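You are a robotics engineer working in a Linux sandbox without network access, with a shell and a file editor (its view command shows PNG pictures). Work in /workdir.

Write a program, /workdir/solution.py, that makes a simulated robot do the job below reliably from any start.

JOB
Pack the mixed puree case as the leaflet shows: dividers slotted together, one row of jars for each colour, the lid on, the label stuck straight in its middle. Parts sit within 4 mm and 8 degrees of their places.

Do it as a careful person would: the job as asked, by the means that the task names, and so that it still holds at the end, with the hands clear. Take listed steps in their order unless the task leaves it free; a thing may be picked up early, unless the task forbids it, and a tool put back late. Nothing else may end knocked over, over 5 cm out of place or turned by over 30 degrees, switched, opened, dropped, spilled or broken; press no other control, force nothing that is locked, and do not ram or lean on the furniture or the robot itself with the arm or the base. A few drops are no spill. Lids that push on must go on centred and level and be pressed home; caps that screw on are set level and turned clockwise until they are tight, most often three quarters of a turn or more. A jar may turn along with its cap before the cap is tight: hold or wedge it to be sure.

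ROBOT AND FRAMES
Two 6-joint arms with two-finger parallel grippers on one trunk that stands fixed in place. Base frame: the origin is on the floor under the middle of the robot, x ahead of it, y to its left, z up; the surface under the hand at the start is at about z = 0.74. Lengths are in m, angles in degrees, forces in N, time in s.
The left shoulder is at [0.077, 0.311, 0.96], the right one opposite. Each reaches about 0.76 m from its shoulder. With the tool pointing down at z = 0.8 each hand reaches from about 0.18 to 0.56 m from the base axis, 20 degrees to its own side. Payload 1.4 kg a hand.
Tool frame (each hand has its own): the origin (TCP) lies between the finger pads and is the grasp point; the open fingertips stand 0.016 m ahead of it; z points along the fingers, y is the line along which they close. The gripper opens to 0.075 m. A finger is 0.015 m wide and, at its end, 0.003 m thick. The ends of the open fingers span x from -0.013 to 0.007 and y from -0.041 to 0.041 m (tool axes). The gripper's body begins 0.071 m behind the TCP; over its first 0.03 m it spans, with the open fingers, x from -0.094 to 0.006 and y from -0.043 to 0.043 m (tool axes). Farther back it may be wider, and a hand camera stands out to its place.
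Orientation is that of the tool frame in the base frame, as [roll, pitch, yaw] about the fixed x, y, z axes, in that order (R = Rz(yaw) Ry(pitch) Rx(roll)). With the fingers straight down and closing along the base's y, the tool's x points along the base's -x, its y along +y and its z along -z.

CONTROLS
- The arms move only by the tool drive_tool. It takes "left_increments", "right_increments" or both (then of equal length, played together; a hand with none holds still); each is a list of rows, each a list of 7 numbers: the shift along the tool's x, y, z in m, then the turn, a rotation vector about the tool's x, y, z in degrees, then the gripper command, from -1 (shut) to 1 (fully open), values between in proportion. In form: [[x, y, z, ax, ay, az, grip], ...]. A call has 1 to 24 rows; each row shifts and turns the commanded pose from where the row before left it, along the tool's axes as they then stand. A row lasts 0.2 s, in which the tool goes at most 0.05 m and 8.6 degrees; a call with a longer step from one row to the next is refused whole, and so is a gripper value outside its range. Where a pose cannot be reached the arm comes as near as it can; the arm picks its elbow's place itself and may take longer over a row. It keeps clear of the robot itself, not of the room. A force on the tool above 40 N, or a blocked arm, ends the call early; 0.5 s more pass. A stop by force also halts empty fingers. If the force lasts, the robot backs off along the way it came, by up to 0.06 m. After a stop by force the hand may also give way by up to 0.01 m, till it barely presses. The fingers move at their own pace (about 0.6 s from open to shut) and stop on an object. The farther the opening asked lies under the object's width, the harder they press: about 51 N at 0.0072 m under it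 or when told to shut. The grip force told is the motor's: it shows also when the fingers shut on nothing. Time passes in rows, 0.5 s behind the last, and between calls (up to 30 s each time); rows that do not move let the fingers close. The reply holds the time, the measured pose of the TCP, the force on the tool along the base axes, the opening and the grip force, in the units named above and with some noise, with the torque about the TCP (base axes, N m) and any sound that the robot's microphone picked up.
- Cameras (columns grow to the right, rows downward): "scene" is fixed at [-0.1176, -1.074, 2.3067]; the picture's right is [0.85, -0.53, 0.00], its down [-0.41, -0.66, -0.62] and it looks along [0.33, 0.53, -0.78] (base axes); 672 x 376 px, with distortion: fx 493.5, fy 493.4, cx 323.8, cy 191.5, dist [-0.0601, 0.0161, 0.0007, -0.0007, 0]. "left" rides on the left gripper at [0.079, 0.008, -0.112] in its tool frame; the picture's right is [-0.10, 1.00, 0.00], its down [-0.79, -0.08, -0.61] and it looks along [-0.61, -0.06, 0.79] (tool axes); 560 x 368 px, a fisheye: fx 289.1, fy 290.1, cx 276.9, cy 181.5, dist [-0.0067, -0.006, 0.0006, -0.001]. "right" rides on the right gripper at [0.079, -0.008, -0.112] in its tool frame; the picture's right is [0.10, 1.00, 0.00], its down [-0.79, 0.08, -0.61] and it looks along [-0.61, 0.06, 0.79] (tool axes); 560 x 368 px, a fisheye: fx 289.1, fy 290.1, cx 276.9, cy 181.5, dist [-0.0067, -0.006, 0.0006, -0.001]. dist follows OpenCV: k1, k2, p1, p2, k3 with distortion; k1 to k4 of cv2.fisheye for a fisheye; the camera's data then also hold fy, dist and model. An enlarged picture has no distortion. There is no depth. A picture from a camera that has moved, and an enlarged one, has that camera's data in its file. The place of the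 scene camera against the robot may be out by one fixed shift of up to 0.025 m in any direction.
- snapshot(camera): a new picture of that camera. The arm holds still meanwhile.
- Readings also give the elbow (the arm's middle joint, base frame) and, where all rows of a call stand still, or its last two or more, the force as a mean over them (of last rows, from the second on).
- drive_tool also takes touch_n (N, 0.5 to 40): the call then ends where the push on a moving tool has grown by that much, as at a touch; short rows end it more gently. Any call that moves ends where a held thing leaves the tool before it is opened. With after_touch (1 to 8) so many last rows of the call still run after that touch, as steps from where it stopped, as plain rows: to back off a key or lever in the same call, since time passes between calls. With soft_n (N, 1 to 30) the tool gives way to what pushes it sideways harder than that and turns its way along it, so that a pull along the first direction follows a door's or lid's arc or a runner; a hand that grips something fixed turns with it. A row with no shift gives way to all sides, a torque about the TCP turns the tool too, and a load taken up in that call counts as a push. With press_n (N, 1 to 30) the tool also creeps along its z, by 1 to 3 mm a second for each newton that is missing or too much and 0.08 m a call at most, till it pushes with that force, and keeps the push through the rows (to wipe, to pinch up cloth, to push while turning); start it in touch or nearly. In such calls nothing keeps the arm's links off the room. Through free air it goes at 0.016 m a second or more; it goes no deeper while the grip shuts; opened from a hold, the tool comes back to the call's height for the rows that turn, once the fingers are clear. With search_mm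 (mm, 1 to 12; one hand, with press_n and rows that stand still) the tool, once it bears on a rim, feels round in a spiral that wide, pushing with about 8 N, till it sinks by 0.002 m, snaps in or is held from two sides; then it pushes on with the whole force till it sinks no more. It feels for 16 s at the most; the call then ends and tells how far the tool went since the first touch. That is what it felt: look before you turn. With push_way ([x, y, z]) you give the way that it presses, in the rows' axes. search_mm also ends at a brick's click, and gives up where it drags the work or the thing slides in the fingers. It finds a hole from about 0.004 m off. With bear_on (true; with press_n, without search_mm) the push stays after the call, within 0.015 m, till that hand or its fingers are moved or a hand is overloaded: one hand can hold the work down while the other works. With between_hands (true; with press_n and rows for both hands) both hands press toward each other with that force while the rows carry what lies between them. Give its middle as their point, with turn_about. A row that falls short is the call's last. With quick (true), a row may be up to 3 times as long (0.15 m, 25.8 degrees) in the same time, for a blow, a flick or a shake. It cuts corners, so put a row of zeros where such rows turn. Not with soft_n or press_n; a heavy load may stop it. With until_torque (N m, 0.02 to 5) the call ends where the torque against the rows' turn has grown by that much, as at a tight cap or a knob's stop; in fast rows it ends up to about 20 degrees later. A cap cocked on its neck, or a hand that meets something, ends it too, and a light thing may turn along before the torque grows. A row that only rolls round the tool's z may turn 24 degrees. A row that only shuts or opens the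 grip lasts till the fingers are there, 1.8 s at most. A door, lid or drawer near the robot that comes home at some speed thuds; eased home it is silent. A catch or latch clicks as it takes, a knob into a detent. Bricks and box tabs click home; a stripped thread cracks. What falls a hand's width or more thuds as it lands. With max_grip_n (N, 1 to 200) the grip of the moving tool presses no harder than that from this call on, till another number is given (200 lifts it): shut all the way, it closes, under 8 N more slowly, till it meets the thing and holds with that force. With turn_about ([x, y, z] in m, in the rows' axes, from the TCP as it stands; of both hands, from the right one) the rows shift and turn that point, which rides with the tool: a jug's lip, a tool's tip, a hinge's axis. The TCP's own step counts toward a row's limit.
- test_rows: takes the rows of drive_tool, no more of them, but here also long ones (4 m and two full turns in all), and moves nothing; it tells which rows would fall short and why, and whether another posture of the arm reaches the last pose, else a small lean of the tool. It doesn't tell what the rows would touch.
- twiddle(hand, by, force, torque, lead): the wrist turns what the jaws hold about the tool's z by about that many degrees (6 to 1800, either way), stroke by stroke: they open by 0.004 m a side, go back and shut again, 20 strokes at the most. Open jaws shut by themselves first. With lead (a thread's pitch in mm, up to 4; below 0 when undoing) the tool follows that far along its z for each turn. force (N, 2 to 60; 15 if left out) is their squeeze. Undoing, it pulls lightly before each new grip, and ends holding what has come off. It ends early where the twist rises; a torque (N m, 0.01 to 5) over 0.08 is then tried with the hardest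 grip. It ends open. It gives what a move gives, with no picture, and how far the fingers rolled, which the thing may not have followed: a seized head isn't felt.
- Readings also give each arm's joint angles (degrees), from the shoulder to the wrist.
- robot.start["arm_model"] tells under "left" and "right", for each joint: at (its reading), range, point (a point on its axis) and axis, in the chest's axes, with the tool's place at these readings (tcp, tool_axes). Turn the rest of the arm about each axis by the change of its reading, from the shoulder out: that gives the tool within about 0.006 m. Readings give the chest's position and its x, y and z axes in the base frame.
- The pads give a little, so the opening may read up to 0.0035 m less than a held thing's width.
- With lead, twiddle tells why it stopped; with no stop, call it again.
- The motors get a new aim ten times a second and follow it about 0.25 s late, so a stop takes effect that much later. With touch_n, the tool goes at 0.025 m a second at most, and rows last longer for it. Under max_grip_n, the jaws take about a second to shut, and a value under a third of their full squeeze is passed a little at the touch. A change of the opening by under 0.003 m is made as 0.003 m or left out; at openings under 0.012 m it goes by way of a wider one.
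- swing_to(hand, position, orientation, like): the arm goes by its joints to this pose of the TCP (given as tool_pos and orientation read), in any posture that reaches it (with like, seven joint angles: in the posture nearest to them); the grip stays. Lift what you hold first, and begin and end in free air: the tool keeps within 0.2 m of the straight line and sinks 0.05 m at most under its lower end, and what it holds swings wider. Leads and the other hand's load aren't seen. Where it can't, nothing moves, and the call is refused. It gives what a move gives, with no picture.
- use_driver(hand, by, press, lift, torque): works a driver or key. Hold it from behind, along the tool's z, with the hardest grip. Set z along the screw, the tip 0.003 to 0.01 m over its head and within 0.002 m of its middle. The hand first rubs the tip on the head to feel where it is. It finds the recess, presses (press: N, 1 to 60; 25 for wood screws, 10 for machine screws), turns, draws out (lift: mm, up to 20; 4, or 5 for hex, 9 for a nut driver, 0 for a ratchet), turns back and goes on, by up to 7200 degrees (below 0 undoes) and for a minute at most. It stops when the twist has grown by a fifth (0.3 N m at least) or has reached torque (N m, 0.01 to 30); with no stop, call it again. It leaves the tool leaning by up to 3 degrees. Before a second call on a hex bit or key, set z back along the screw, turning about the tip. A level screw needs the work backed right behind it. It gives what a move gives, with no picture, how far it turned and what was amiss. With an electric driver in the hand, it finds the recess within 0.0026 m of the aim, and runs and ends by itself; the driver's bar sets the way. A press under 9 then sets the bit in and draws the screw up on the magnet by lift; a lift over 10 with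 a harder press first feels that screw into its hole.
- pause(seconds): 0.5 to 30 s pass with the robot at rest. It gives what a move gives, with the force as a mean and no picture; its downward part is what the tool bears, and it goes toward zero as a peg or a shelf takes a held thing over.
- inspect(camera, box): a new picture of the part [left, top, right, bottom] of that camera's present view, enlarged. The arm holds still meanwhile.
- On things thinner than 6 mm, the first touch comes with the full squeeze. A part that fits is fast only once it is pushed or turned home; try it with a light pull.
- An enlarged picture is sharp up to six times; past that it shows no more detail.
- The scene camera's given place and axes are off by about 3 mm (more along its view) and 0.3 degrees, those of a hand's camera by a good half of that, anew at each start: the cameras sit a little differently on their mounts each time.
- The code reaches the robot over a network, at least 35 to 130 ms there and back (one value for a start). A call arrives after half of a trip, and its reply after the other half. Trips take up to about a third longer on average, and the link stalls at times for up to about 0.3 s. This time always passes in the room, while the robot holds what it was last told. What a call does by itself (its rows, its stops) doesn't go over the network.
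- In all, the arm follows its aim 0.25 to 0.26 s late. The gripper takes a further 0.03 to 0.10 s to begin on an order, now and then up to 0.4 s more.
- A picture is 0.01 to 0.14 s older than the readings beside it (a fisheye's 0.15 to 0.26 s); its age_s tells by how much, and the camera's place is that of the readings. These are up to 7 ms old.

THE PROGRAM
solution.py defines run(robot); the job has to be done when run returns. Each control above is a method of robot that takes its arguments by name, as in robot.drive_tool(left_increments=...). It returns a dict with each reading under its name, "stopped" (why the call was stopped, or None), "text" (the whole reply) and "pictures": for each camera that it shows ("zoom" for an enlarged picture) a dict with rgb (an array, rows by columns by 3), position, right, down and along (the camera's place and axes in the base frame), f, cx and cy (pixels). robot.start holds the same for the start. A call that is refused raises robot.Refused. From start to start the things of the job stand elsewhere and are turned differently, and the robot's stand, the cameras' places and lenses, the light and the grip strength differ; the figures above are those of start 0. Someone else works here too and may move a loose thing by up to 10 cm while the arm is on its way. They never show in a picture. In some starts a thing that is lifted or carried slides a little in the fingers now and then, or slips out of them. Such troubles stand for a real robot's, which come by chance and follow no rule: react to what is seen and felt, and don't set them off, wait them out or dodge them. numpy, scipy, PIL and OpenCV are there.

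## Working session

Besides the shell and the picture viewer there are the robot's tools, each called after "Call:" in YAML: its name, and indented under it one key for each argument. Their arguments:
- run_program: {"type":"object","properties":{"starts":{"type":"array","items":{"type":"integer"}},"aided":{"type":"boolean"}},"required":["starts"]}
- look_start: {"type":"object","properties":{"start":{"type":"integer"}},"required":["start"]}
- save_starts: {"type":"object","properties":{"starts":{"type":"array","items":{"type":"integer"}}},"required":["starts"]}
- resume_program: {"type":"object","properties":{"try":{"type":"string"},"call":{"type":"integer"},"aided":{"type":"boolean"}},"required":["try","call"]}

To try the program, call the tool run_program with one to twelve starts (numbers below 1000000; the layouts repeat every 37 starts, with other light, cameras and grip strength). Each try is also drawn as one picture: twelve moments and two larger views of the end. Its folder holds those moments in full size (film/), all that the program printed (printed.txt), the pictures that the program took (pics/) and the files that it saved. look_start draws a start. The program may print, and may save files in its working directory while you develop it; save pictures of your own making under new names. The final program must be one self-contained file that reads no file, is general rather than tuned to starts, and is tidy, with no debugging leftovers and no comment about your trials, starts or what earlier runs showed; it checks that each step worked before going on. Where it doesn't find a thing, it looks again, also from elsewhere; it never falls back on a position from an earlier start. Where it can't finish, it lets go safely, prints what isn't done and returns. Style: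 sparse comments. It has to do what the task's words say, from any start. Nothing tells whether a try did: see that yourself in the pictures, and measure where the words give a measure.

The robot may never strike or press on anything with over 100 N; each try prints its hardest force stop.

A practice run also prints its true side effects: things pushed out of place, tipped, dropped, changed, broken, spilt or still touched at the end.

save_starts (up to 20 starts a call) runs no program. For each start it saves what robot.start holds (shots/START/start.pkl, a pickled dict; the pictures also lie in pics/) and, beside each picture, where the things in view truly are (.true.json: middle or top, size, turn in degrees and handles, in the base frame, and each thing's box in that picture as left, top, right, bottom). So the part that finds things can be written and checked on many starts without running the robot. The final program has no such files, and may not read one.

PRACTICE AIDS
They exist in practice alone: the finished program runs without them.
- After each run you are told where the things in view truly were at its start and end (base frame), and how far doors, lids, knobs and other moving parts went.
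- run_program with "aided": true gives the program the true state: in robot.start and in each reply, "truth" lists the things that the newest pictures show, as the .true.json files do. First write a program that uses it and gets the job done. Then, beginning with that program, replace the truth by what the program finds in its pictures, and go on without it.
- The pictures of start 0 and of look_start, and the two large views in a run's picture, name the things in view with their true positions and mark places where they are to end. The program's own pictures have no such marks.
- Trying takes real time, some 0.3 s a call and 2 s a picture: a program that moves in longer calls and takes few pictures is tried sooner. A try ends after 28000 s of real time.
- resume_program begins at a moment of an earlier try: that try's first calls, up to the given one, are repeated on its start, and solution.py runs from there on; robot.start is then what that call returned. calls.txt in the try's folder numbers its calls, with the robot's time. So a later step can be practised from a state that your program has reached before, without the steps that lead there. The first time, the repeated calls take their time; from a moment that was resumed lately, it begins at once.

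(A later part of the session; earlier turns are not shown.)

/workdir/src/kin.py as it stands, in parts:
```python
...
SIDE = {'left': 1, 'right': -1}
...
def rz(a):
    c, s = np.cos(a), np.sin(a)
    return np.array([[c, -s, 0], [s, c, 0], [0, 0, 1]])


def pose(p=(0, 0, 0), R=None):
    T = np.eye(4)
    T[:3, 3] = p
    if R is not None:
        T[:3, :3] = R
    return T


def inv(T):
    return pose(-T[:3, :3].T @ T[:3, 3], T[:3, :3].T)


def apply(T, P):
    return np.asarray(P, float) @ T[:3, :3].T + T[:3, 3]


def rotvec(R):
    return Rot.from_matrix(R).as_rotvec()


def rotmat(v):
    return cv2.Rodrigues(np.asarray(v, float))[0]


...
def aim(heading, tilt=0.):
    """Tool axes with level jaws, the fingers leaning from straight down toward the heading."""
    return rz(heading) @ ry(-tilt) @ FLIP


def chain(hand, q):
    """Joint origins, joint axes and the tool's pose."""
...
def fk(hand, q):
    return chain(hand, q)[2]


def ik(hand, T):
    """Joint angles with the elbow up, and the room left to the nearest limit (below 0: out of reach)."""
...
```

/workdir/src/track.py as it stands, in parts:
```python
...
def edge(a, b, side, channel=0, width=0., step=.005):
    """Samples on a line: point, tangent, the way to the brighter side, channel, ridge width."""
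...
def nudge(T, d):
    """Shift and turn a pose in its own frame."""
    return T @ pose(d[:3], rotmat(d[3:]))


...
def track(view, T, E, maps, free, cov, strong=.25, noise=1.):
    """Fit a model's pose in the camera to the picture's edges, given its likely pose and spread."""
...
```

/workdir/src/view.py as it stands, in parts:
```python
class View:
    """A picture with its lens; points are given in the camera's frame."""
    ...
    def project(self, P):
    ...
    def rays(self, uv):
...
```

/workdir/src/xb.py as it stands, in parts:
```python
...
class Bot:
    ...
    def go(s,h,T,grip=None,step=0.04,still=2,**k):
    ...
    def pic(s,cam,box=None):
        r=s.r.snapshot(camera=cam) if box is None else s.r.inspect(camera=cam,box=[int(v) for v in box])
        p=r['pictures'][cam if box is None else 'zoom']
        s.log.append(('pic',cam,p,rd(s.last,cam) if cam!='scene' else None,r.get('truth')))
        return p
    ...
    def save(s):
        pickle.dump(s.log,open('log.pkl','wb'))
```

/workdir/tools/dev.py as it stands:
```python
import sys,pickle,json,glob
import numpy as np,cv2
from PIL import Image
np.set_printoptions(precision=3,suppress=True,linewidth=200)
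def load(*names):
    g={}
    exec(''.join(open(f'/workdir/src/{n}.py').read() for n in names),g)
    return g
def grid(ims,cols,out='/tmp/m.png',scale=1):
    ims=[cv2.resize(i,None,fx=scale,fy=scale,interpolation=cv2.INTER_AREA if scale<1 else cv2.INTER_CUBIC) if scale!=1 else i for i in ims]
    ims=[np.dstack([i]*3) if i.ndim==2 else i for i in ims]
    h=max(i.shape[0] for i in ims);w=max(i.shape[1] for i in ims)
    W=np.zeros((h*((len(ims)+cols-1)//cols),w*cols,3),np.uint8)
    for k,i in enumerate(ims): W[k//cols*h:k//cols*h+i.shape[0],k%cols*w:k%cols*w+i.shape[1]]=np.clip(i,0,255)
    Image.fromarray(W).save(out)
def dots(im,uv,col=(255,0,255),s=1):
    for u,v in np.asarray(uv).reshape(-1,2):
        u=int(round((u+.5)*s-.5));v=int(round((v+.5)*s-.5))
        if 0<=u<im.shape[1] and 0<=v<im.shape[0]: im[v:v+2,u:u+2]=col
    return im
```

View /tmp/m.png

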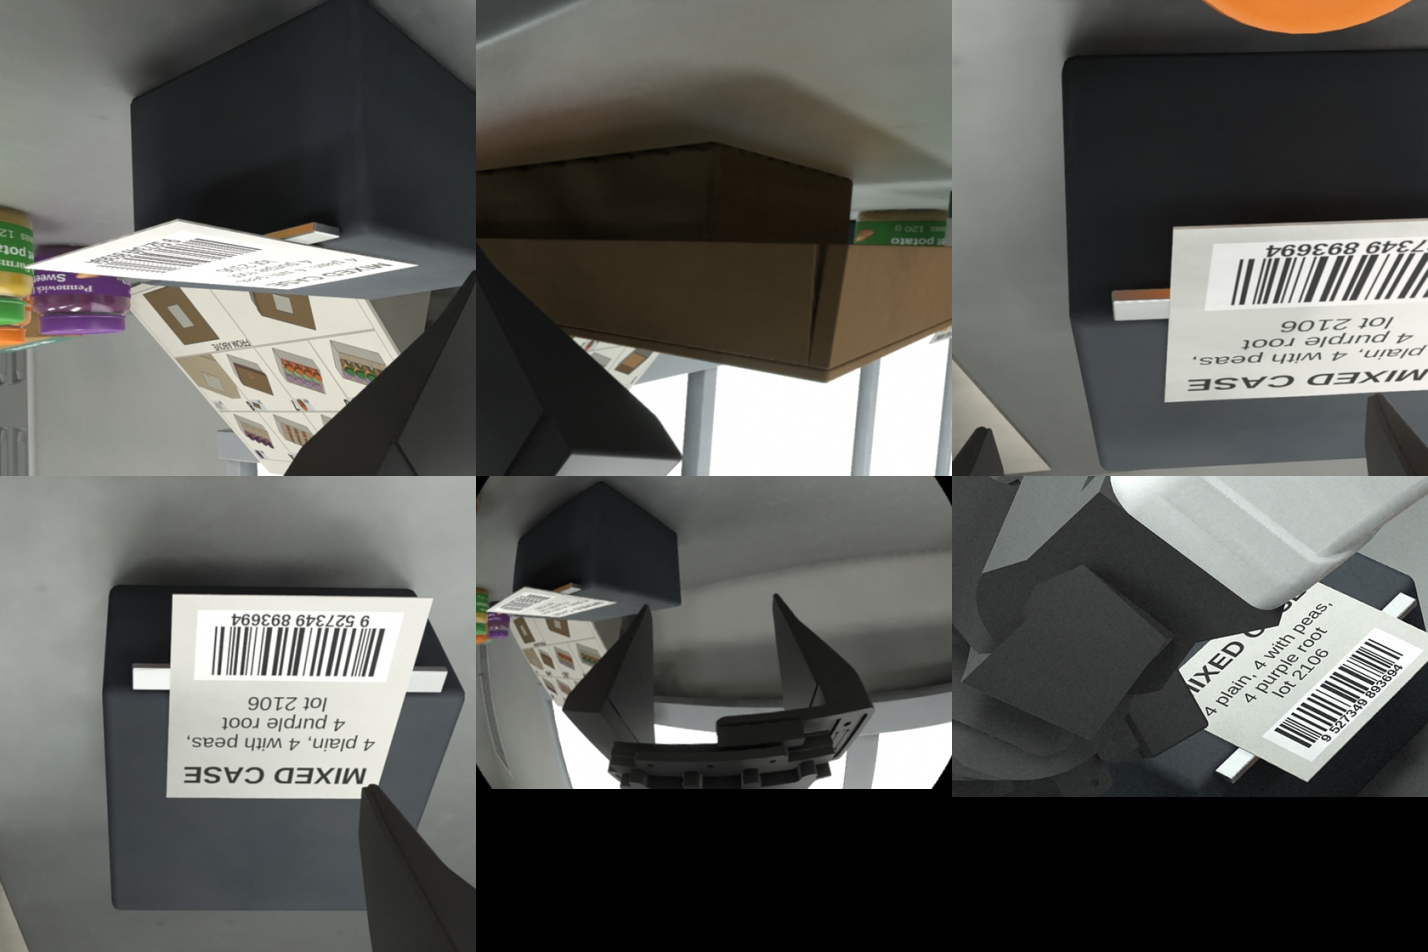

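View /tmp/m1.png

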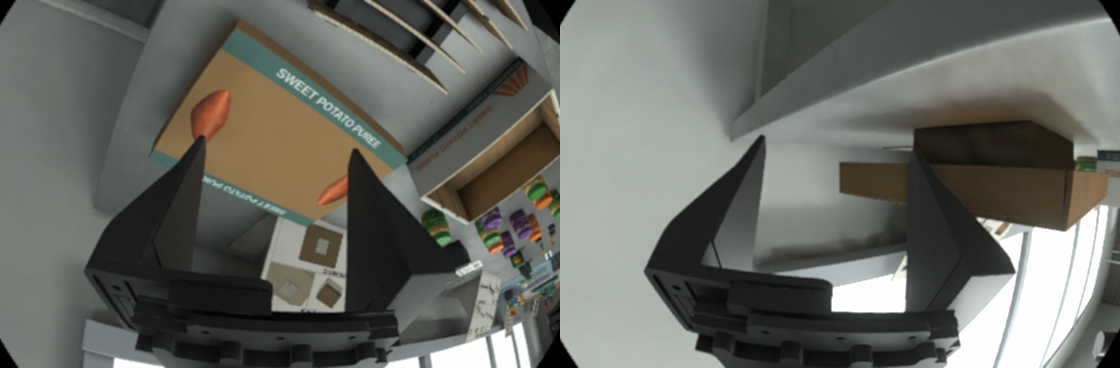

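```bash
cd /workdir; cat > /tmp/a.py <<'E'
import sys;sys.path.insert(0,'/workdir/tools')
from dev import *
from scipy.optimize import least_squares
globals().update(load('kin','view','track'))
log=pickle.load(open('/workdir/runs/005_start7/log.pkl','rb'))
V=[View(l[2]) for l in log if l[0]=='pic']
s=1/.85
def tri(obs):
    A=np.zeros((3,3));b=np.zeros(3);L=[]
    for k,uv in obs:
        d=V[k].told[:3,:3]@V[k].rays(np.array(uv,float));o=V[k].told[:3,3];M=np.eye(3)-np.outer(d,d);A+=M;b+=M@o;L.append((M,o))
    p=np.linalg.solve(A,b);return p,[round(np.linalg.norm(M@(p-o))*1e3,1) for M,o in L]
a=lambda u,v:(11,(u*s,v*s))
b=lambda u,v:(8,((u-952)*s,v*s))
c=lambda u,v:(6,(u*s,(v-476)*s))
pts={'nearR':[a(22,268),b(1173,226),c(173,594)],'nearL':[a(178,219),c(433,598)],'farR':[b(1165,402),c(166,797)],'farL':[a(418,265),c(378,797)],
'barL':[a(339,232),c(447,670)],'barR':[b(1113,305),c(133,668)],'boxfootR':[a(132,102),b(1064,60),c(112,587)],'boxfootL':[a(360,-5),c(412,592)],'boxtopR':[a(136,226),b(1072,320),c(103,690)]}
P={}
for k,o in pts.items(): P[k],e=tri(o);print(k,P[k]*1e3,e)
print(np.linalg.norm(P['nearR']-P['nearL']),np.linalg.norm(P['nearR']-P['farR']),np.linalg.norm(P['farL']-P['nearL']))
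# aspect from one view
uv=np.array([c(173,594)[1],c(433,598)[1],c(166,797)[1]]+[c(378,797)[1]])
def f(x):
    T=nudge(inv(V[6].told)@pose(P['nearR'],rz(0)),x[:6]);Q=np.array([[0,0,0],[0,.07,0],[x[6],0,0],[x[6],.07,0]])
    return (V[6].project(apply(T,Q))-uv)[:3].ravel().tolist()+[(V[6].project(apply(T,Q))-uv)[3,1]]+list(rotvec((V[6].told@T)[:3,:3])[:2]*100)
r=least_squares(f,[0]*6+[.06]);print(r.x,r.cost)
# lid
for k,uv in [(1,(238,19)),(1,(150,153)),(1,(405,158)),(1,(313,220))]:
  for z in (.79,.80):
    d=V[k].told[:3,:3]@V[k].rays(np.array(uv,float));o=V[k].told[:3,3];print(z,(o+d*(z-o[2])/d[2])*1e3,end=' ')
  print()
print(tri([(1,(150,153)),(3,(840-560,192))]),tri([(1,(233,28)),(3,(1072-560,229))]),tri([(1,(238,19)),(3,(1072-560,170))]))
E
python3 /tmp/a.py
```

```text
nearR [526.411 300.846 818.639] [np.float64(1.8), np.float64(1.3), np.float64(1.5)]
nearL [535.832 377.511 817.764] [np.float64(1.4), np.float64(1.4)]
farR [598.628 292.341 820.653] [np.float64(0.9), np.float64(0.9)]
farL [609.105 370.038 818.751] [np.float64(0.5), np.float64(0.5)]
barL [564.219 388.227 815.678] [np.float64(3.6), np.float64(3.6)]
barR [546.081 286.791 820.789] [np.float64(1.0), np.float64(1.0)]
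boxfootR [556.766 276.157 746.912] [np.float64(1.0), np.float64(1.8), np.float64(2.0)]
boxfootL [571.712 393.66  745.465] [np.float64(1.8), np.float64(1.8)]
boxtopR [563.132 274.44  803.745] [np.float64(9.0), np.float64(8.7), np.float64(0.9)]
0.07724612081035419 0.07274414657428926 0.07365989865462788
[-0.009  0.001  0.015 -0.004  0.    -0.115  0.07 ] 0.4615704844908131
0.79 [ 446.277 -462.479  790.   ] 0.8 [ 442.334 -463.188  800.   ] 
0.79 [ 654.562 -476.206  790.   ] 0.8 [ 641.68  -476.326  800.   ] 
0.79 [ 471.556 -211.453  790.   ] 0.8 [ 466.527 -222.935  800.   ] 
0.79 [ 655.153 -209.234  790.   ] 0.8 [ 642.245 -220.812  800.   ] 
(array([ 0.624, -0.474,  0.811]), [np.float64(3.5), np.float64(3.5)]) (array([ 0.439, -0.46 ,  0.803]), [np.float64(10.3), np.float64(10.3)]) (array([ 0.442, -0.46 ,  0.776]), [np.float64(8.9), np.float64(8.9)])
```

```bash
cd /workdir
cat src/kin.py src/xb.py - > solution.py <<'E'
def run(robot):
    b=Bot(robot)
    import builtins
    t=[x for x in robot.start['truth'] if x['name']=='puree case'][0]
    C=np.array(t['centre'][:2]+[0.815]);b.log.append(('case',t))
    rng=np.random.default_rng(1)
    b.go('left',pose([0.28,0.42,0.98],aim(0)))
    for h,n in (('right',14),('left',6)):
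        k=0
        base=np.arctan2(C[1]-.3*SIDE[h],C[0]-.06)
        for _ in range(3000):
            hd=base+rng.uniform(-1.6,1.6)*(1 if h=='right' else .5);tilt=rng.uniform(-.2,.6);z=rng.uniform(.09,.17)
            R=aim(hd,tilt);cam=R@[.079,0,-.112];dist=(z+cam[2])*np.tan(tilt+.45)+cam@[np.cos(hd),np.sin(hd),0]
            T=pose(C+[-dist*np.cos(hd),-dist*np.sin(hd),z],R)
            if ik(h,T)[1]<.1 or z+cam[2]<.14 or (T[:3,3]+cam)[0]<.2: continue
            b.go(h,T,still=3);b.pic(h)
            T=pose(T[:3,3]+rng.normal(size=3)*.008,rotmat(rng.normal(size=3)*.03)@R)
            if b.go(h,T,still=3): b.pic(h)
            k+=1
            if k==n: break
        b.go(h,pose([0.28,.42*SIDE[h],0.98],aim(0)))
    b.save()
print=lambda *a,**k:None
E
```

```text
(no output)
```

Call:
run_program:
  starts: [0,9,14]
  aided: true

```text
start 0: the program ran to its end; ended at 98 s after 83 calls; force stops 0; side effects: none; picture: runs/006_start0/film.png
truly, at the start (base frame, m): puree case middle [0.484, -0.066, 0.777], turned -89.0 degrees; long divider strip middle [0.332, -0.307, 0.772], turned -94.0 degrees; long divider strip middle [0.362, -0.308, 0.772], turned -94.0 degrees; short divider strip middle [0.391, -0.31, 0.773], turned -94.0 degrees; short divider strip middle [0.421, -0.312, 0.773], turned -94.0 degrees; short divider strip middle [0.451, -0.314, 0.773], turned -94.0 degrees; puree jar middle [0.385, 0.372, 0.774], turned 77.0 degrees; puree jar middle [0.639, 0.192, 0.774], turned -55.0 degrees; puree jar middle [0.348, 0.119, 0.774], turned -125.0 degrees; puree jar middle [0.454, 0.104, 0.774], turned -73.0 degrees; puree jar middle [0.472, 0.402, 0.774], turned -42.0 degrees; puree jar middle [0.552, 0.262, 0.774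], turned 167.0 degrees; puree jar middle [0.44, 0.272, 0.774], turned 44.0 degrees; puree jar middle [0.544, 0.172, 0.774], turned -94.0 degrees; puree jar middle [0.581, 0.363, 0.774], turned 158.0 degrees; puree jar middle [0.357, 0.259, 0.774], turned 7.0 degrees
truly, at the end (base frame, m): puree case middle [0.484, -0.066, 0.777], turned -89.0 degrees; long divider strip middle [0.332, -0.307, 0.772], turned -94.0 degrees; long divider strip middle [0.362, -0.308, 0.772], turned -94.0 degrees; short divider strip middle [0.391, -0.31, 0.773], turned -94.0 degrees; short divider strip middle [0.421, -0.312, 0.773], turned -94.0 degrees; short divider strip middle [0.451, -0.314, 0.773], turned -94.0 degrees; puree jar middle [0.385, 0.372, 0.774], turned 77.0 degrees; puree jar middle [0.639, 0.192, 0.774], turned -55.0 degrees; puree jar middle [0.348, 0.119, 0.774], turned -125.0 degrees; puree jar middle [0.454, 0.104, 0.774], turned -73.0 degrees; puree jar middle [0.472, 0.402, 0.774], turned -42.0 degrees; puree jar middle [0.552, 0.262, 0.774], turned 167.0 degrees; puree jar middle [0.44, 0.272, 0.774], turned 44.0 degrees; puree jar middle [0.544, 0.172, 0.774], turned -94.0 degrees; puree jar middle [0.581, 0.363, 0.774], turned 158.0 degrees; puree jar middle [0.357, 0.259, 0.774], turned 7.0 degrees

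start 9: the program ran to its end; ended at 91 s after 83 calls; force stops 0; side effects: none; picture: runs/006_start9/film.png
truly, at the start (base frame, m): puree case middle [0.45, -0.073, 0.777], turned 179.0 degrees; long divider strip middle [0.303, -0.356, 0.772], turned -80.0 degrees; long divider strip middle [0.332, -0.351, 0.772], turned -80.0 degrees; short divider strip middle [0.362, -0.346, 0.773], turned -80.0 degrees; short divider strip middle [0.392, -0.341, 0.773], turned -80.0 degrees; short divider strip middle [0.421, -0.336, 0.773], turned -80.0 degrees; puree jar middle [0.501, 0.505, 0.774], turned 138.0 degrees; puree jar middle [0.351, 0.226, 0.774], turned -131.0 degrees; puree jar middle [0.307, 0.425, 0.774], turned 132.0 degrees; puree jar middle [0.646, 0.151, 0.774], turned -72.0 degrees; puree jar middle [0.302, 0.337, 0.774], turned 170.0 degrees; puree jar middle [0.626, 0.039, 0.774], turned 112.0 degrees; puree jar middle [0.464, 0.162, 0.774], turned 114.0 degrees; puree jar middle [0.308, 0.096, 0.774], turned -180.0 degrees; puree jar middle [0.528, 0.415, 0.774], turned -174.0 degrees; puree jar middle [0.46, 0.078, 0.774], turned -76.0 degrees
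truly, at the end (base frame, m): puree case middle [0.45, -0.073, 0.777], turned 179.0 degrees; long divider strip middle [0.303, -0.356, 0.772], turned -80.0 degrees; long divider strip middle [0.332, -0.351, 0.772], turned -80.0 degrees; short divider strip middle [0.362, -0.346, 0.773], turned -80.0 degrees; short divider strip middle [0.392, -0.341, 0.773], turned -80.0 degrees; short divider strip middle [0.421, -0.336, 0.773], turned -80.0 degrees; puree jar middle [0.501, 0.505, 0.774], turned 138.0 degrees; puree jar middle [0.351, 0.226, 0.774], turned -131.0 degrees; puree jar middle [0.307, 0.425, 0.774], turned 132.0 degrees; puree jar middle [0.646, 0.151, 0.774], turned -72.0 degrees; puree jar middle [0.302, 0.337, 0.774], turned 170.0 degrees; puree jar middle [0.626, 0.039, 0.774], turned 112.0 degrees; puree jar middle [0.464, 0.162, 0.774], turned 114.0 degrees; puree jar middle [0.308, 0.096, 0.774], turned -180.0 degrees; puree jar middle [0.528, 0.415, 0.774], turned -174.0 degrees; puree jar middle [0.46, 0.078, 0.774], turned -76.0 degrees

start 14: the program ran to its end; ended at 95 s after 83 calls; force stops 0; side effects: none; picture: runs/006_start14/film.png
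truly, at the start (base frame, m): puree case middle [0.401, -0.051, 0.777], turned -88.0 degrees; long divider strip middle [0.24, -0.299, 0.772], turned -100.0 degrees; long divider strip middle [0.269, -0.304, 0.772], turned -100.0 degrees; short divider strip middle [0.299, -0.309, 0.773], turned -100.0 degrees; short divider strip middle [0.328, -0.315, 0.773], turned -100.0 degrees; short divider strip middle [0.358, -0.32, 0.773], turned -100.0 degrees; puree jar middle [0.432, 0.235, 0.774], turned -135.0 degrees; puree jar middle [0.337, 0.394, 0.774], turned -156.0 degrees; puree jar middle [0.287, 0.53, 0.774], turned -69.0 degrees; puree jar middle [0.248, -0.021, 0.774], turned 36.0 degrees; puree jar middle [0.393, 0.506, 0.774], turned 81.0 degrees; puree jar middle [0.605, 0.104, 0.774], turned -173.0 degrees; puree jar middle [0.342, 0.314, 0.774], turned 10.0 degrees; puree jar middle [0.272, 0.166, 0.774], turned -146.0 degrees; puree jar middle [0.447, 0.347, 0.774], turned 121.0 degrees; puree jar middle [0.487, 0.491, 0.774], turned 0.0 degrees
truly, at the end (base frame, m): puree case middle [0.401, -0.051, 0.777], turned -88.0 degrees; long divider strip middle [0.24, -0.299, 0.772], turned -100.0 degrees; long divider strip middle [0.269, -0.304, 0.772], turned -100.0 degrees; short divider strip middle [0.299, -0.309, 0.773], turned -100.0 degrees; short divider strip middle [0.328, -0.315, 0.773], turned -100.0 degrees; short divider strip middle [0.358, -0.32, 0.773], turned -100.0 degrees; puree jar middle [0.432, 0.235, 0.774], turned -135.0 degrees; puree jar middle [0.337, 0.394, 0.774], turned -156.0 degrees; puree jar middle [0.287, 0.53, 0.774], turned -69.0 degrees; puree jar middle [0.248, -0.021, 0.774], turned 36.0 degrees; puree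 jar middle [0.393, 0.506, 0.774], turned 81.0 degrees; puree jar middle [0.605, 0.104, 0.774], turned -173.0 degrees; puree jar middle [0.342, 0.314, 0.774], turned 10.0 degrees; puree jar middle [0.272, 0.166, 0.774], turned -146.0 degrees; puree jar middle [0.447, 0.347, 0.774], turned 121.0 degrees; puree jar middle [0.487, 0.491, 0.774], turned 0.0 degrees
```

```bash
cd /workdir; cat > tools/calib.py <<'E'
import sys;sys.path.insert(0,'/workdir/tools')
from dev import *
globals().update(load('kin','view','track'))
def model(a=.1125,b=.084,h=.075):
    E=[edge([-a+.004,s*b,h],[a-.004,s*b,h],[0,s,0]) for s in (1,-1)]
    for s in (1,-1):
        for y0,y1 in [(-b+.003,-.035),(-.021,.021),(.035,b-.003)]: E.append(edge([s*a,y0,h],[s*a,y1,h],[s,0,0]))
    return np.concatenate(E)
out={}
for s in (0,9,14):
    log=pickle.load(open(f'/workdir/runs/006_start{s}/log.pkl','rb'))
    t=log[0][1];Tc=pose(t['centre'][:2]+[.74],rz(np.radians(t['yaw'])))
    cov=np.diag(np.r_[[.012]*3,np.radians([3,3,3])]**2)
    prev={};rows=[]
    for l in log[1:]:
        if l[0]=='go':
            h=l[1];qc=ik(h,l[2])[0];q=ik(h,l[3])[0];mv=q-prev.get(h,q);prev[h]=q;continue
        v=View(l[2]);B=cv2.GaussianBlur(v.raw[...,2].astype(np.float32),(0,0),.6);B/=np.median(B)
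        r=track(v,inv(v.told)@Tc,model(),[B],np.ones(B.shape,np.float32),cov,strong=.25)
        Tt=Tc@inv(r['T']);X=inv(l[3])@v.told
        qt=ik(h,Tt@inv(X))[0]
        sd=np.sqrt(np.diag(r['cov']))
        if r['count']>90 and sd[3:].max()<.01: rows.append((h,q,qc,mv,qt,Tt@inv(X),l[3],r['cov']))
    out[s]=rows
    for h in('right','left'):
        R=[r for r in rows if r[0]==h]
        e=np.degrees([r[4]-r[1] for r in R]);dp=np.array([(r[5]-r[6])[:3,3] for r in R])*1e3
        print(s,h,len(R),'e mean',e.mean(0),'sd',e.std(0),'dp',dp.mean(0),dp.std(0))
pickle.dump(out,open('/workdir/calib.pkl','wb'))
import matplotlib
E
python3 tools/calib.py 2>&1 | tail -12; python3 -c "
import pickle,numpy as np
np.set_printoptions(precision=2,suppress=True,linewidth=200)
o=pickle.load(open('/workdir/calib.pkl','rb'))
for r in o[0][:20]: print(np.round(np.degrees(r[1])).astype(int),'lag',np.degrees(r[2]-r[1]),'mv',np.round(np.degrees(r[3]),1),'e',np.degrees(r[4]-r[1]))"
```

```text
0 right 28 e mean [ 0.276 -1.387  2.75  -2.56  -0.557 -2.938] sd [0.192 0.277 0.768 0.58  0.161 0.152] dp [-1.1    1.644 -2.564] [1.536 1.189 1.416]
0 left 12 e mean [-1.66  -3.016  4.018 -4.637  1.829  1.388] sd [0.512 0.444 1.506 1.085 0.524 0.246] dp [-2.294 -8.491  5.445] [1.337 1.997 2.692]
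9 right 27 e mean [-0.685  1.26  -1.125  1.118  1.112  3.055] sd [0.447 0.69  1.02  0.614 0.468 0.442] dp [ 0.898 -2.788 -3.304] [2.309 1.895 1.178]
9 left 12 e mean [ 1.113  1.438 -1.709  1.807 -1.01  -2.083] sd [0.608 1.447 3.026 2.181 0.706 0.507] dp [ 4.11   5.672 -3.128] [2.176 3.199 2.09 ]
14 right 28 e mean [ 2.328 -1.533  1.59  -2.545 -2.494  0.393] sd [0.842 0.59  0.633 0.439 0.824 0.588] dp [-1.241  8.26   2.578] [1.035 2.82  1.414]
14 left 10 e mean [-0.327 -2.066  1.661 -2.09  -1.134 -4.523] sd [0.508 0.177 0.329 0.45  0.426 0.282] dp [ 0.444 -3.421  6.153] [2.119 1.233 1.115]
Traceback (most recent call last):
  File "/workdir/tools/calib.py", line 30, in <module>
    import matplotlib
ModuleNotFoundError: No module named 'matplotlib'
[ 27   4 119  26  91   2] lag [ 0.43 -0.58  0.15 -0.46  0.47  0.68] mv [0. 0. 0. 0. 0. 0.] e [ 0.29 -1.01  1.64 -1.71 -0.91 -2.96]
[ 29   4 119  27  91   2] lag [ 0.47 -0.85 -0.62  0.87 -0.5  -0.37] mv [ 2.1 -0.2 -0.1  1.3 -0.1 -0.1] e [ 0.39 -0.96  1.65 -1.81 -0.84 -2.95]
[ 39  17  96  47  75 -38] lag [ 0.26  1.18 -1.37  0.97 -0.74 -0.74] mv [  9.7  13.8 -22.8  19.5 -16.6 -40.3] e [ 0.19 -1.18  2.5  -2.62 -0.54 -2.72]
[ 39  19  94  48  73 -38] lag [ 0.34  1.05 -1.09  0.55 -0.72 -0.36] mv [ 0.1  1.5 -1.6  0.8 -1.3 -0.1] e [ 0.11 -1.18  2.47 -2.56 -0.46 -2.76]
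[ 37  32  60  79  81 -47] lag [-0.37  1.12 -0.87  0.59  0.62 -0.51] mv [ -2.5  13.5 -34.5  31.8   8.1  -8.3] e [ 0.56 -1.85  3.62 -3.07 -0.66 -3.04]
[ 37  28  69  77  81 -47] lag [-0.18 -0.88 -0.07 -0.18  0.3  -0.3 ] mv [ 0.1 -4.5  9.5 -2.3 -0.  -0.1] e [ 0.5  -1.61  3.3  -2.92 -0.59 -3.08]
[ 21  14 108  32 104  25] lag [-0.38 -1.04  1.2  -0.99  0.82  1.01] mv [-16.  -14.3  38.6 -45.2  22.1  71.4] e [ 0.41 -1.12  1.99 -2.1  -0.65 -2.95]
[ 19  10 113  29 104  25] lag [-0.36 -1.17  0.87 -0.56  0.4   0.79] mv [-1.5 -3.3  4.7 -3.4  0.1  0.7] e [ 0.38 -1.15  1.87 -1.94 -0.6  -2.85]
[ 47  19  90  57  67 -59] lag [ 0.11  1.17 -1.38  0.96 -0.46 -0.74] mv [ 27.7   8.8 -23.   28.5 -36.9 -84.1] e [ 0.32 -1.17  2.62 -2.65 -0.65 -2.91]
[ 47  20  90  57  68 -59] lag [-0.46  0.98 -0.98  0.22  0.71  0.21] mv [-0.3  0.5 -0.2  0.1  0.9  0.1] e [ 0.67 -1.2   2.65 -2.66 -0.78 -3.08]
[ 43  32  76  62  67 -68] lag [ 0.01  1.21 -1.61  1.08 -0.92 -0.95] mv [ -3.6  12.4 -13.4   5.1  -0.6  -9.4] e [ 0.43 -1.26  2.91 -2.86 -0.5  -2.84]
[ 43  32  76  62  66 -68] lag [-0.27 -0.59  0.29 -0.67 -0.87 -0.38] mv [-0.6 -0.1 -0.3  0.2 -1.4  0.1] e [ 0.42 -1.25  2.95 -2.9  -0.43 -2.83]
[ 13   4 102  55 106  38] lag [-0.48 -1.01 -1.08  0.86  0.65  1.13] mv [-29.5 -27.5  26.   -7.1  40.4 105.7] e [ 0.31 -1.4   1.96 -1.84 -0.51 -3.  ]
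[ 14   5  99  57 106  38] lag [ 0.24  0.72 -0.61  0.53 -0.57 -0.36] mv [ 1.4  0.6 -2.8  1.5 -0.3  0.1] e [ 0.04 -1.59  2.13 -2.   -0.45 -2.85]
[  4   3 104  55 114  51] lag [-0.13 -0.9   0.76 -0.52  0.88  0.88] mv [-10.   -1.6   5.1  -2.    8.6  13.4] e [-0.06 -1.33  1.57 -1.42 -0.22 -2.65]
[  4   0 107  52 114  51] lag [-0.19 -0.89  1.05 -1.04  0.42 -0.72] mv [-0.5 -3.3  2.3 -2.3  0.1 -0. ] e [ 0.06 -1.42  1.59 -1.41 -0.23 -2.56]
[ 29  50  48  78  85 -58] lag [ 0.49  1.41 -1.08  0.56 -0.67 -1.01] mv [  25.1   49.5  -58.2   25.2  -29.4 -109.8] e [-0.02 -2.08  4.4  -3.61 -0.36 -2.85]
[ 30  51  50  75  85 -62] lag [ 0.59  1.11  0.47 -0.32 -0.86 -0.77] mv [ 0.9  0.9  1.4 -2.2 -0.2 -3.7] e [-0.06 -1.87  4.02 -3.39 -0.35 -2.85]
[25 37 58 79 94 31] lag [-0.24 -1.33  0.37  0.72  0.39  0.72] mv [ -4.7 -13.6   7.8   3.1   9.3  93.2] e [ 0.48 -1.51  3.12 -2.74 -0.68 -3.23]
[25 36 58 78 94 29] lag [ 0.22 -1.2  -0.21  0.56 -0.12 -0.83] mv [ 0.2 -1.2  0.1 -0.1  0.  -1.7] e [ 0.28 -1.64  3.35 -2.88 -0.67 -3.02]
```

```bash
cd /workdir; cat > /tmp/a.py <<'E'
import sys;sys.path.insert(0,'/workdir/tools')
from dev import *
from scipy.optimize import least_squares
globals().update(load('kin','view','track'))
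np.set_printoptions(precision=2)
o=pickle.load(open('/workdir/calib.pkl','rb'))
def tau(h,q):
    O,A,T=chain(h,q)
    ms=[(1.0,(O[1]+O[2])/2,1),(0.7,O[2],1),(0.8,(O[2]+O[3])/2,2),(.4,O[3],2),(.4,O[4],3),(.8,apply(T,[-.044,0,-.09]),5)]
    return np.array([sum(A[j]@np.cross(p-O[j],[0,0,-9.8*m]) for m,p,k in ms if k>=j) for j in range(6)])
for s in o:
    R=[r for r in o[s] if r[0]=='right']
    for name,use in [('X',(0,1,0,0)),('off',(1,0,0,0)),('off+X',(1,1,0,0)),('+play',(1,1,1,0)),('+flex',(1,1,1,1))]:
        def res(x,raw=False):
            out=[];W=pose([x[24],x[25],0])@pose([.45,-.06,0],rz(x[26]))@pose([-.45,.06,0])
            for h,q,qc,mv,qt,Tt,Tr,cov in R:
                T=W@nudge(fk(h,q+use[0]*x[:6]+use[2]*x[12:18]*np.sign(mv)*np.minimum(1,abs(mv)/.005)+use[3]*x[18:24]*tau(h,q)),use[1]*x[6:12])
                out.append(np.r_[(T-Tt)[:3,3]*1e3,np.degrees(rotvec(T[:3,:3]@Tt[:3,:3].T))])
            out=np.array(out)
            return out if raw else np.r_[(out/[.4,.4,.4,.1,.1,.1]).ravel(),x[:6]/.03,x[6:9]/.005,x[9:12]/.06,x[12:18]/.01,x[18:24]/.01,x[24:26]/.0005,x[26]/.006]
        r=least_squares(res,np.zeros(27));x=r.x
        print(s,name,res(x,True).std(0))
    print('   off',np.degrees(x[:6]),'X',x[6:9]*1e3,np.degrees(x[9:12]),'\n   play',np.degrees(x[12:18]),'flex',np.degrees(x[18:24]))
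    lag=np.degrees([r[2]-r[1] for r in R]);mv=np.degrees([r[3] for r in R])
    for j in range(6):
        print('   j',j,'lag+',np.percentile(lag[mv[:,j]>.5,j],[0,50,100]),'lag-',np.percentile(lag[mv[:,j]<-.5,j],[0,50,100]))
E
python3 /tmp/a.py
```

```text
0 X [0.87 1.07 1.43 0.73 0.24 0.15]
0 off [0.69 1.07 1.36 0.11 0.09 0.15]
0 off+X [0.67 0.8  1.29 0.13 0.08 0.15]
0 +play [0.49 0.5  1.27 0.12 0.07 0.1 ]
0 +flex [0.45 0.58 1.18 0.12 0.07 0.1 ]
   off [ 0.26 -0.99  2.81 -1.79 -0.48 -0.58] X [0.54 1.08 2.01] [-0.11 -0.05  1.94] 
   play [-0.14 -0.07 -0.09 -0.06 -0.04 -0.07] flex [-0.    0.06 -0.36  0.49 -0.02 -0.  ]
   j 0 lag+ [0.11 0.33 0.59] lag- [-0.48 -0.27  0.01]
   j 1 lag+ [0.72 1.12 1.41] lag- [-1.33 -1.04 -0.88]
   j 2 lag+ [-1.08  0.69  1.37] lag- [-1.61 -1.07 -0.25]
   j 3 lag+ [0.17 0.72 1.11] lag- [-1.04 -0.52  0.91]
   j 4 lag+ [0.39 0.65 0.88] lag- [-1.05 -0.74 -0.46]
   j 5 lag+ [0.72 0.83 1.13] lag- [-1.01 -0.74 -0.45]
9 X [2.25 1.33 1.32 1.1  0.28 0.26]
9 off [2.5  1.02 0.98 0.38 0.23 0.15]
9 off+X [2.21 1.23 0.97 0.29 0.24 0.14]
9 +play [1.84 1.1  0.98 0.29 0.24 0.16]
9 +flex [1.84 1.07 0.99 0.31 0.22 0.16]
   off [-0.71  0.33 -1.58  1.65  1.14  0.57] X [ 0.3  -0.35  2.93] [ 0.07 -0.33 -2.17] 
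   play [-0.19  0.11  0.2   0.04 -0.09 -0.11] flex [-0.    0.01  0.18  0.19 -0.1  -0.  ]
   j 0 lag+ [-0.12  0.1   0.43] lag- [-0.65 -0.37 -0.21]
   j 1 lag+ [0.9  1.21 1.64] lag- [-1.42 -1.08 -0.26]
   j 2 lag+ [-0.74  0.61  1.02] lag- [-1.61 -1.21 -0.52]
   j 3 lag+ [0.04 0.63 1.15] lag- [-1.08 -0.74 -0.17]
   j 4 lag+ [0.55 0.79 1.25] lag- [-0.96 -0.62 -0.4 ]
   j 5 lag+ [0.59 0.75 1.07] lag- [-0.89 -0.58 -0.08]
14 X [1.86 2.2  1.54 1.69 0.67 0.28]
14 off [1.05 2.29 1.34 0.27 0.36 0.13]
14 off+X [0.92 2.22 1.35 0.28 0.28 0.13]
14 +play [0.96 2.18 1.27 0.29 0.27 0.11]
14 +flex [0.91 2.19 1.15 0.31 0.22 0.11]
   off [ 1.71 -1.45 -3.99 -2.06 -2.04  0.58] X [ 0.42 -0.72 -0.25] [-0.2  -0.24 -2.06] 
   play [-0.05 -0.13 -0.1  -0.04 -0.03 -0.04] flex [ 0.    0.09  0.88 -0.43  0.57 -0.  ]
   j 0 lag+ [-0.61  0.25  0.49] lag- [-0.48 -0.13  0.11]
   j 1 lag+ [0.56 1.26 1.5 ] lag- [-1.47 -1.07 -0.63]
   j 2 lag+ [-0.43  0.28  1.  ] lag- [-1.79 -1.17 -0.36]
   j 3 lag+ [0.24 0.74 1.43] lag- [-0.9  -0.04  1.13]
   j 4 lag+ [0.37 0.59 0.73] lag- [-0.67 -0.52  0.37]
   j 5 lag+ [0.43 0.57 0.84] lag- [-0.67 -0.33  0.11]
```

```bash
cd /workdir; cat > /tmp/b.py <<'E'
exec(open('/tmp/a.py').read().split('for s in o:')[0])
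for s in (0,14):
    R=[r for r in o[s] if r[0]=='right']
    def res(x,raw=False):
        out=[];W=pose([x[24],x[25],0])@pose([.45,-.06,0],rz(x[26]))@pose([-.45,.06,0])
        for h,q,qc,mv,qt,Tt,Tr,cov in R:
            T=W@nudge(fk(h,q+x[:6]+x[12:18]*np.sign(mv)*np.minimum(1,abs(mv)/.005)+x[18:24]*tau(h,q)),x[6:12])
            out.append(np.r_[(T-Tt)[:3,3]*1e3,np.degrees(rotvec(T[:3,:3]@Tt[:3,:3].T))])
        out=np.array(out)
        return out if raw else np.r_[(out/[.4,.4,.4,.1,.1,.1]).ravel(),x[:6]/.03,x[6:9]/.01,x[9:12]/.06,x[12:18]/.01,x[18:24]/.03,x[24:26]/.0005,x[26]/.006]
    r=least_squares(res,np.zeros(27),loss='soft_l1');x=r.x
    for rr,e in list(zip(R,res(x,True)))[::2]: print(np.round(np.degrees(rr[1])).astype(int),e,rr[6][:3,3])
    print('   off',np.degrees(x[:6]),'X',x[6:9]*1e3,np.degrees(x[9:12]),'\n   play',np.degrees(x[12:18]),'flex',np.degrees(x[18:24]))
E
python3 /tmp/b.py
```

```text
[ 27   4 119  26  91   2] [-0.62  0.76 -0.06  0.27 -0.05  0.18] [ 0.38 -0.13  0.91]
[ 39  17  96  47  75 -38] [-0.18  0.1   1.07 -0.01  0.05 -0.21] [ 0.38 -0.06  0.93]
[ 37  32  60  79  81 -47] [ 0.36 -0.31 -0.22  0.    0.1   0.02] [ 0.39 -0.05  0.99]
[ 21  14 108  32 104  25] [-0.02 -0.01 -0.47  0.04  0.06 -0.01] [ 0.42 -0.14  0.91]
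[ 47  19  90  57  67 -59] [ 0.13  0.19  1.59  0.04  0.05 -0.15] [ 0.35 -0.03  0.95]
[ 43  32  76  62  67 -68] [-0.25  0.21  0.81 -0.06 -0.01 -0.07] [ 0.4  -0.02  0.92]
[ 13   4 102  55 106  38] [ 0.27 -0.12 -0.82 -0.04 -0.04  0.07] [ 0.38 -0.2   0.97]
[  4   3 104  55 114  51] [-0.13  0.76 -2.01 -0.19 -0.08  0.05] [ 0.39 -0.24  0.97]
[ 29  50  48  78  85 -58] [-0.78  0.04 -1.12 -0.11  0.03  0.1 ] [ 0.46 -0.05  0.91]
[25 37 58 79 94 31] [ 0.4  -0.68 -1.    0.16 -0.03  0.15] [ 0.44 -0.13  0.97]
[ 46  23  81  64  70 -59] [ 0.7  -0.52  1.74  0.06  0.07 -0.03] [ 0.36 -0.03  0.96]
[ 15  37  64  73 111  74] [-0.56  0.06 -1.71  0.01 -0.12  0.09] [ 0.49 -0.16  0.94]
[ 38  26  74  71  80 -42] [ 0.44 -0.95  1.04  0.12  0.01  0.  ] [ 0.37 -0.06  0.97]
[ 41  42  59  74  69 -80] [ 0.06  0.82  1.57 -0.02 -0.06  0.08] [ 0.42 -0.01  0.92]
   off [-0.07 -0.6   0.53 -1.71 -0.5  -0.5 ] X [0.21 1.37 1.87] [-0.08  0.03  2.08] 
   play [-0.15 -0.07 -0.07 -0.06 -0.05 -0.07] flex [ 0.    0.05  0.01  0.24 -0.4  -0.  ]
[ 35  -9 131  28  91   2] [ 0.01 -5.04  2.66  0.35  0.74 -0.07] [ 0.31 -0.12  0.92]
[ 37  32  65  81  89 -55] [-0.16 -0.14  0.01 -0.13  0.08 -0.06] [ 0.35 -0.04  0.97]
[ 21  18  84  71 105  65] [-0.08  0.54 -1.03 -0.12  0.06  0.01] [ 0.4  -0.17  0.97]
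[35 13 93 62 91  2] [ 0.12  0.25 -0.37  0.02 -0.04 -0.1 ] [ 0.33 -0.11  0.96]
[ 11  25  83  73 118  91] [-1.53 -3.62 -0.79  0.27 -0.38 -0.18] [ 0.43 -0.19  0.94]
[41 35 67 78 86 81] [ 1.18 -0.03  0.53  0.   -0.11 -0.13] [ 0.41 -0.07  0.95]
[  7  21  85  74 118  88] [-0.48  4.   -0.38 -0.42 -0.05  0.28] [ 0.42 -0.22  0.95]
[ 38  30  76  70  85 -63] [-0.83  0.12  0.12 -0.17  0.01  0.09] [ 0.36 -0.03  0.93]
[ 49  31  76  72  73 -84] [ 0.55 -0.02  1.99  0.05  0.04  0.01] [0.34 0.   0.93]
[ 40  22  92  56  82 -33] [ 0.81 -0.04  0.3   0.    0.   -0.06] [ 0.34 -0.06  0.92]
[ 41   7 107  50  83 -19] [ 0.96 -0.56 -0.05  0.09  0.09 -0.16] [ 0.31 -0.09  0.94]
[ 33  36  69  75  91 -68] [-0.67  0.42  0.   -0.19  0.09  0.02] [ 0.38 -0.04  0.93]
[ 22  17  86  70 104  60] [-0.5   0.46 -1.12 -0.16 -0.08 -0.  ] [ 0.39 -0.16  0.97]
[ 36   0 117  39  91   2] [ 0.03 -3.93  2.65  0.28  0.84  0.02] [ 0.32 -0.11  0.93]
   off [ 1.32 -1.07 -4.7  -1.88 -2.01  0.45] X [ 0.42 -0.52  0.12] [-0.16 -0.25 -1.96] 
   play [-0.08 -0.1  -0.08 -0.04 -0.05 -0.05] flex [-0.    0.09  0.88  0.11  0.36  0.  ]
```

```bash
cd /workdir; cat > /tmp/b.py <<'E'
exec(open('/tmp/a.py').read().split('for s in o:')[0])
for s in (0,9,14):
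  for name,u in [('base',(1,0,0,0)),('base+flex',(1,1,0,0)),('base+flex+len',(1,1,1,0)),('flex+len',(0,1,1,0)),('gain+base',(1,0,0,1))]:
    R=[r for r in o[s] if r[0]=='right']
    B=pose([.06,-.3,.96])
    def res(x,raw=False):
        out=[];W=pose([x[24],x[25],0])@pose([.45,-.06,0],rz(x[26]))@pose([-.45,.06,0])@nudge(B,x[27:33]*u[0])@inv(B)
        for h,q,qc,mv,qt,Tt,Tr,cov in R:
            T=nudge(fk(h,q+x[:6]+x[12:18]*np.sign(mv)*np.minimum(1,abs(mv)/.005)+u[1]*x[18:24]*tau(h,q)+u[3]*x[42:48]*(q-np.radians([30,20,80,60,90,0]))),x[6:12])
            O=chain(h,q)[0]
            for k in range(3):
                a=O[k+2]-O[k+1];n=np.cross([0,0,1],O[1]-O[0]);n/=np.linalg.norm(n);a/=np.linalg.norm(a)
                T[:3,3]+=u[2]*(x[33+3*k]*a+x[34+3*k]*n+x[35+3*k]*np.cross(a,n))
            T=W@T
            out.append(np.r_[(T-Tt)[:3,3]*1e3,np.degrees(rotvec(T[:3,:3]@Tt[:3,:3].T))])
        out=np.array(out)
        return out if raw else np.r_[(out/[.4,.4,.4,.1,.1,.1]).ravel(),x[:6]/.03,x[6:9]/.01,x[9:12]/.06,x[12:18]/.01,x[18:24]/.03,x[24:26]/.0005,x[26]/.006,x[27:30]/.02,x[30:33]/.03,x[33:42]/.003,x[42:]/.02]
    r=least_squares(res,np.zeros(48),loss='cauchy');x=r.x
    print(s,name,np.median(abs(res(x,True)),0)*1.48,round(r.cost))
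    if name in('base+flex','gain+base'): print('   off',np.degrees(x[:6]),'X',x[6:9]*1e3,np.degrees(x[9:12]),'base',x[27:30]*1e3,np.degrees(x[30:33]),'\n   play',np.degrees(x[12:18]),'flex',np.degrees(x[18:24]),x[42:]*100)
E
python3 /tmp/b.py
```

```text
0 base [0.36 0.31 0.24 0.07 0.09 0.04] 38
0 base+flex [0.21 0.27 0.28 0.05 0.08 0.05] 33
   off [ 0.05  0.34 -0.51 -1.64  0.07 -0.49] X [-0.3   2.12  1.93] [-0.13  0.18  2.5 ] base [-4.05 -2.64 -1.63] [ 0.   -1.56  0.05] 
   play [-0.15 -0.05 -0.02 -0.02 -0.05 -0.09] flex [ 0.    0.06  0.24  0.12  0.94 -0.  ] [0. 0. 0. 0. 0. 0.]
0 base+flex+len [0.16 0.2  0.31 0.04 0.07 0.05] 31
0 flex+len [0.23 0.35 1.89 0.08 0.06 0.11] 65
0 gain+base [0.22 0.23 0.26 0.05 0.07 0.05] 33
   off [ 0.05  0.95  0.69 -1.69  0.08 -0.49] X [-0.23  2.15  2.72] [-0.14  0.19  2.49] base [-4.74 -2.97 -0.22] [-0.   -1.57  0.05] 
   play [-0.15 -0.05 -0.03 -0.02 -0.05 -0.1 ] flex [-0.  0. -0. -0.  0. -0.] [ 0.07  0.92  0.5   0.2  -0.86  0.02]
9 base [0.28 0.38 0.33 0.12 0.07 0.08] 77
9 base+flex [0.25 0.42 0.26 0.1  0.07 0.08] 75
   off [-0.22  0.15 -0.8   1.53  1.31  0.46] X [-0.44 -1.3  -1.43] [-0.05 -0.25 -2.29] base [ 4.82  1.25 -4.8 ] [ 0.03 -0.63 -0.22] 
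   play [-0.17 -0.08  0.02 -0.01 -0.12 -0.1 ] flex [ 0.    0.04  0.14 -0.01  0.22 -0.  ] [0. 0. 0. 0. 0. 0.]
9 base+flex+len [0.26 0.35 0.22 0.1  0.07 0.09] 74
9 flex+len [0.27 0.37 0.34 0.1  0.07 0.13] 81
9 gain+base [0.22 0.38 0.21 0.09 0.07 0.07] 75
   off [-0.22  0.85 -0.25  1.39  1.3   0.46] X [-0.39 -1.33 -1.13] [-0.07 -0.23 -2.29] base [ 3.79  0.73 -3.65] [ 0.1  -0.76 -0.22] 
   play [-0.17 -0.07  0.02 -0.02 -0.11 -0.1 ] flex [-0. -0.  0. -0. -0. -0.] [-0.33  0.51  0.47  0.44 -0.43 -0.06]
14 base [0.39 0.58 0.3  0.09 0.08 0.09] 86
14 base+flex [0.34 0.55 0.26 0.08 0.08 0.09] 84
   off [ 0.03  1.05  0.03 -2.13 -1.31  0.4 ] X [ 0.33 -0.33 -2.76] [-0.28 -0.14 -2.02] base [-10.02   6.5   -3.05] [ 0.49 -2.02  0.04] 
   play [-0.15 -0.09 -0.06 -0.05 -0.08 -0.1 ] flex [-0.    0.06 -0.01  0.5   1.94  0.  ] [0. 0. 0. 0. 0. 0.]
14 base+flex+len [0.23 0.53 0.2  0.08 0.08 0.09] 82
14 flex+len [0.34 1.44 0.38 0.1  0.1  0.11] 94
14 gain+base [0.37 0.54 0.26 0.1  0.07 0.08] 83
   off [ 0.02  1.17 -0.47 -1.65 -1.39  0.41] X [ 0.3  -0.43 -2.53] [-0.28 -0.14 -2.03] base [-10.49   6.49  -4.17] [ 0.31 -1.61  0.03] 
   play [-0.15 -0.08 -0.05 -0.04 -0.08 -0.1 ] flex [0. 0. 0. 0. 0. 0.] [ 0.35  1.09  0.4  -0.53 -1.2   0.04]
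```

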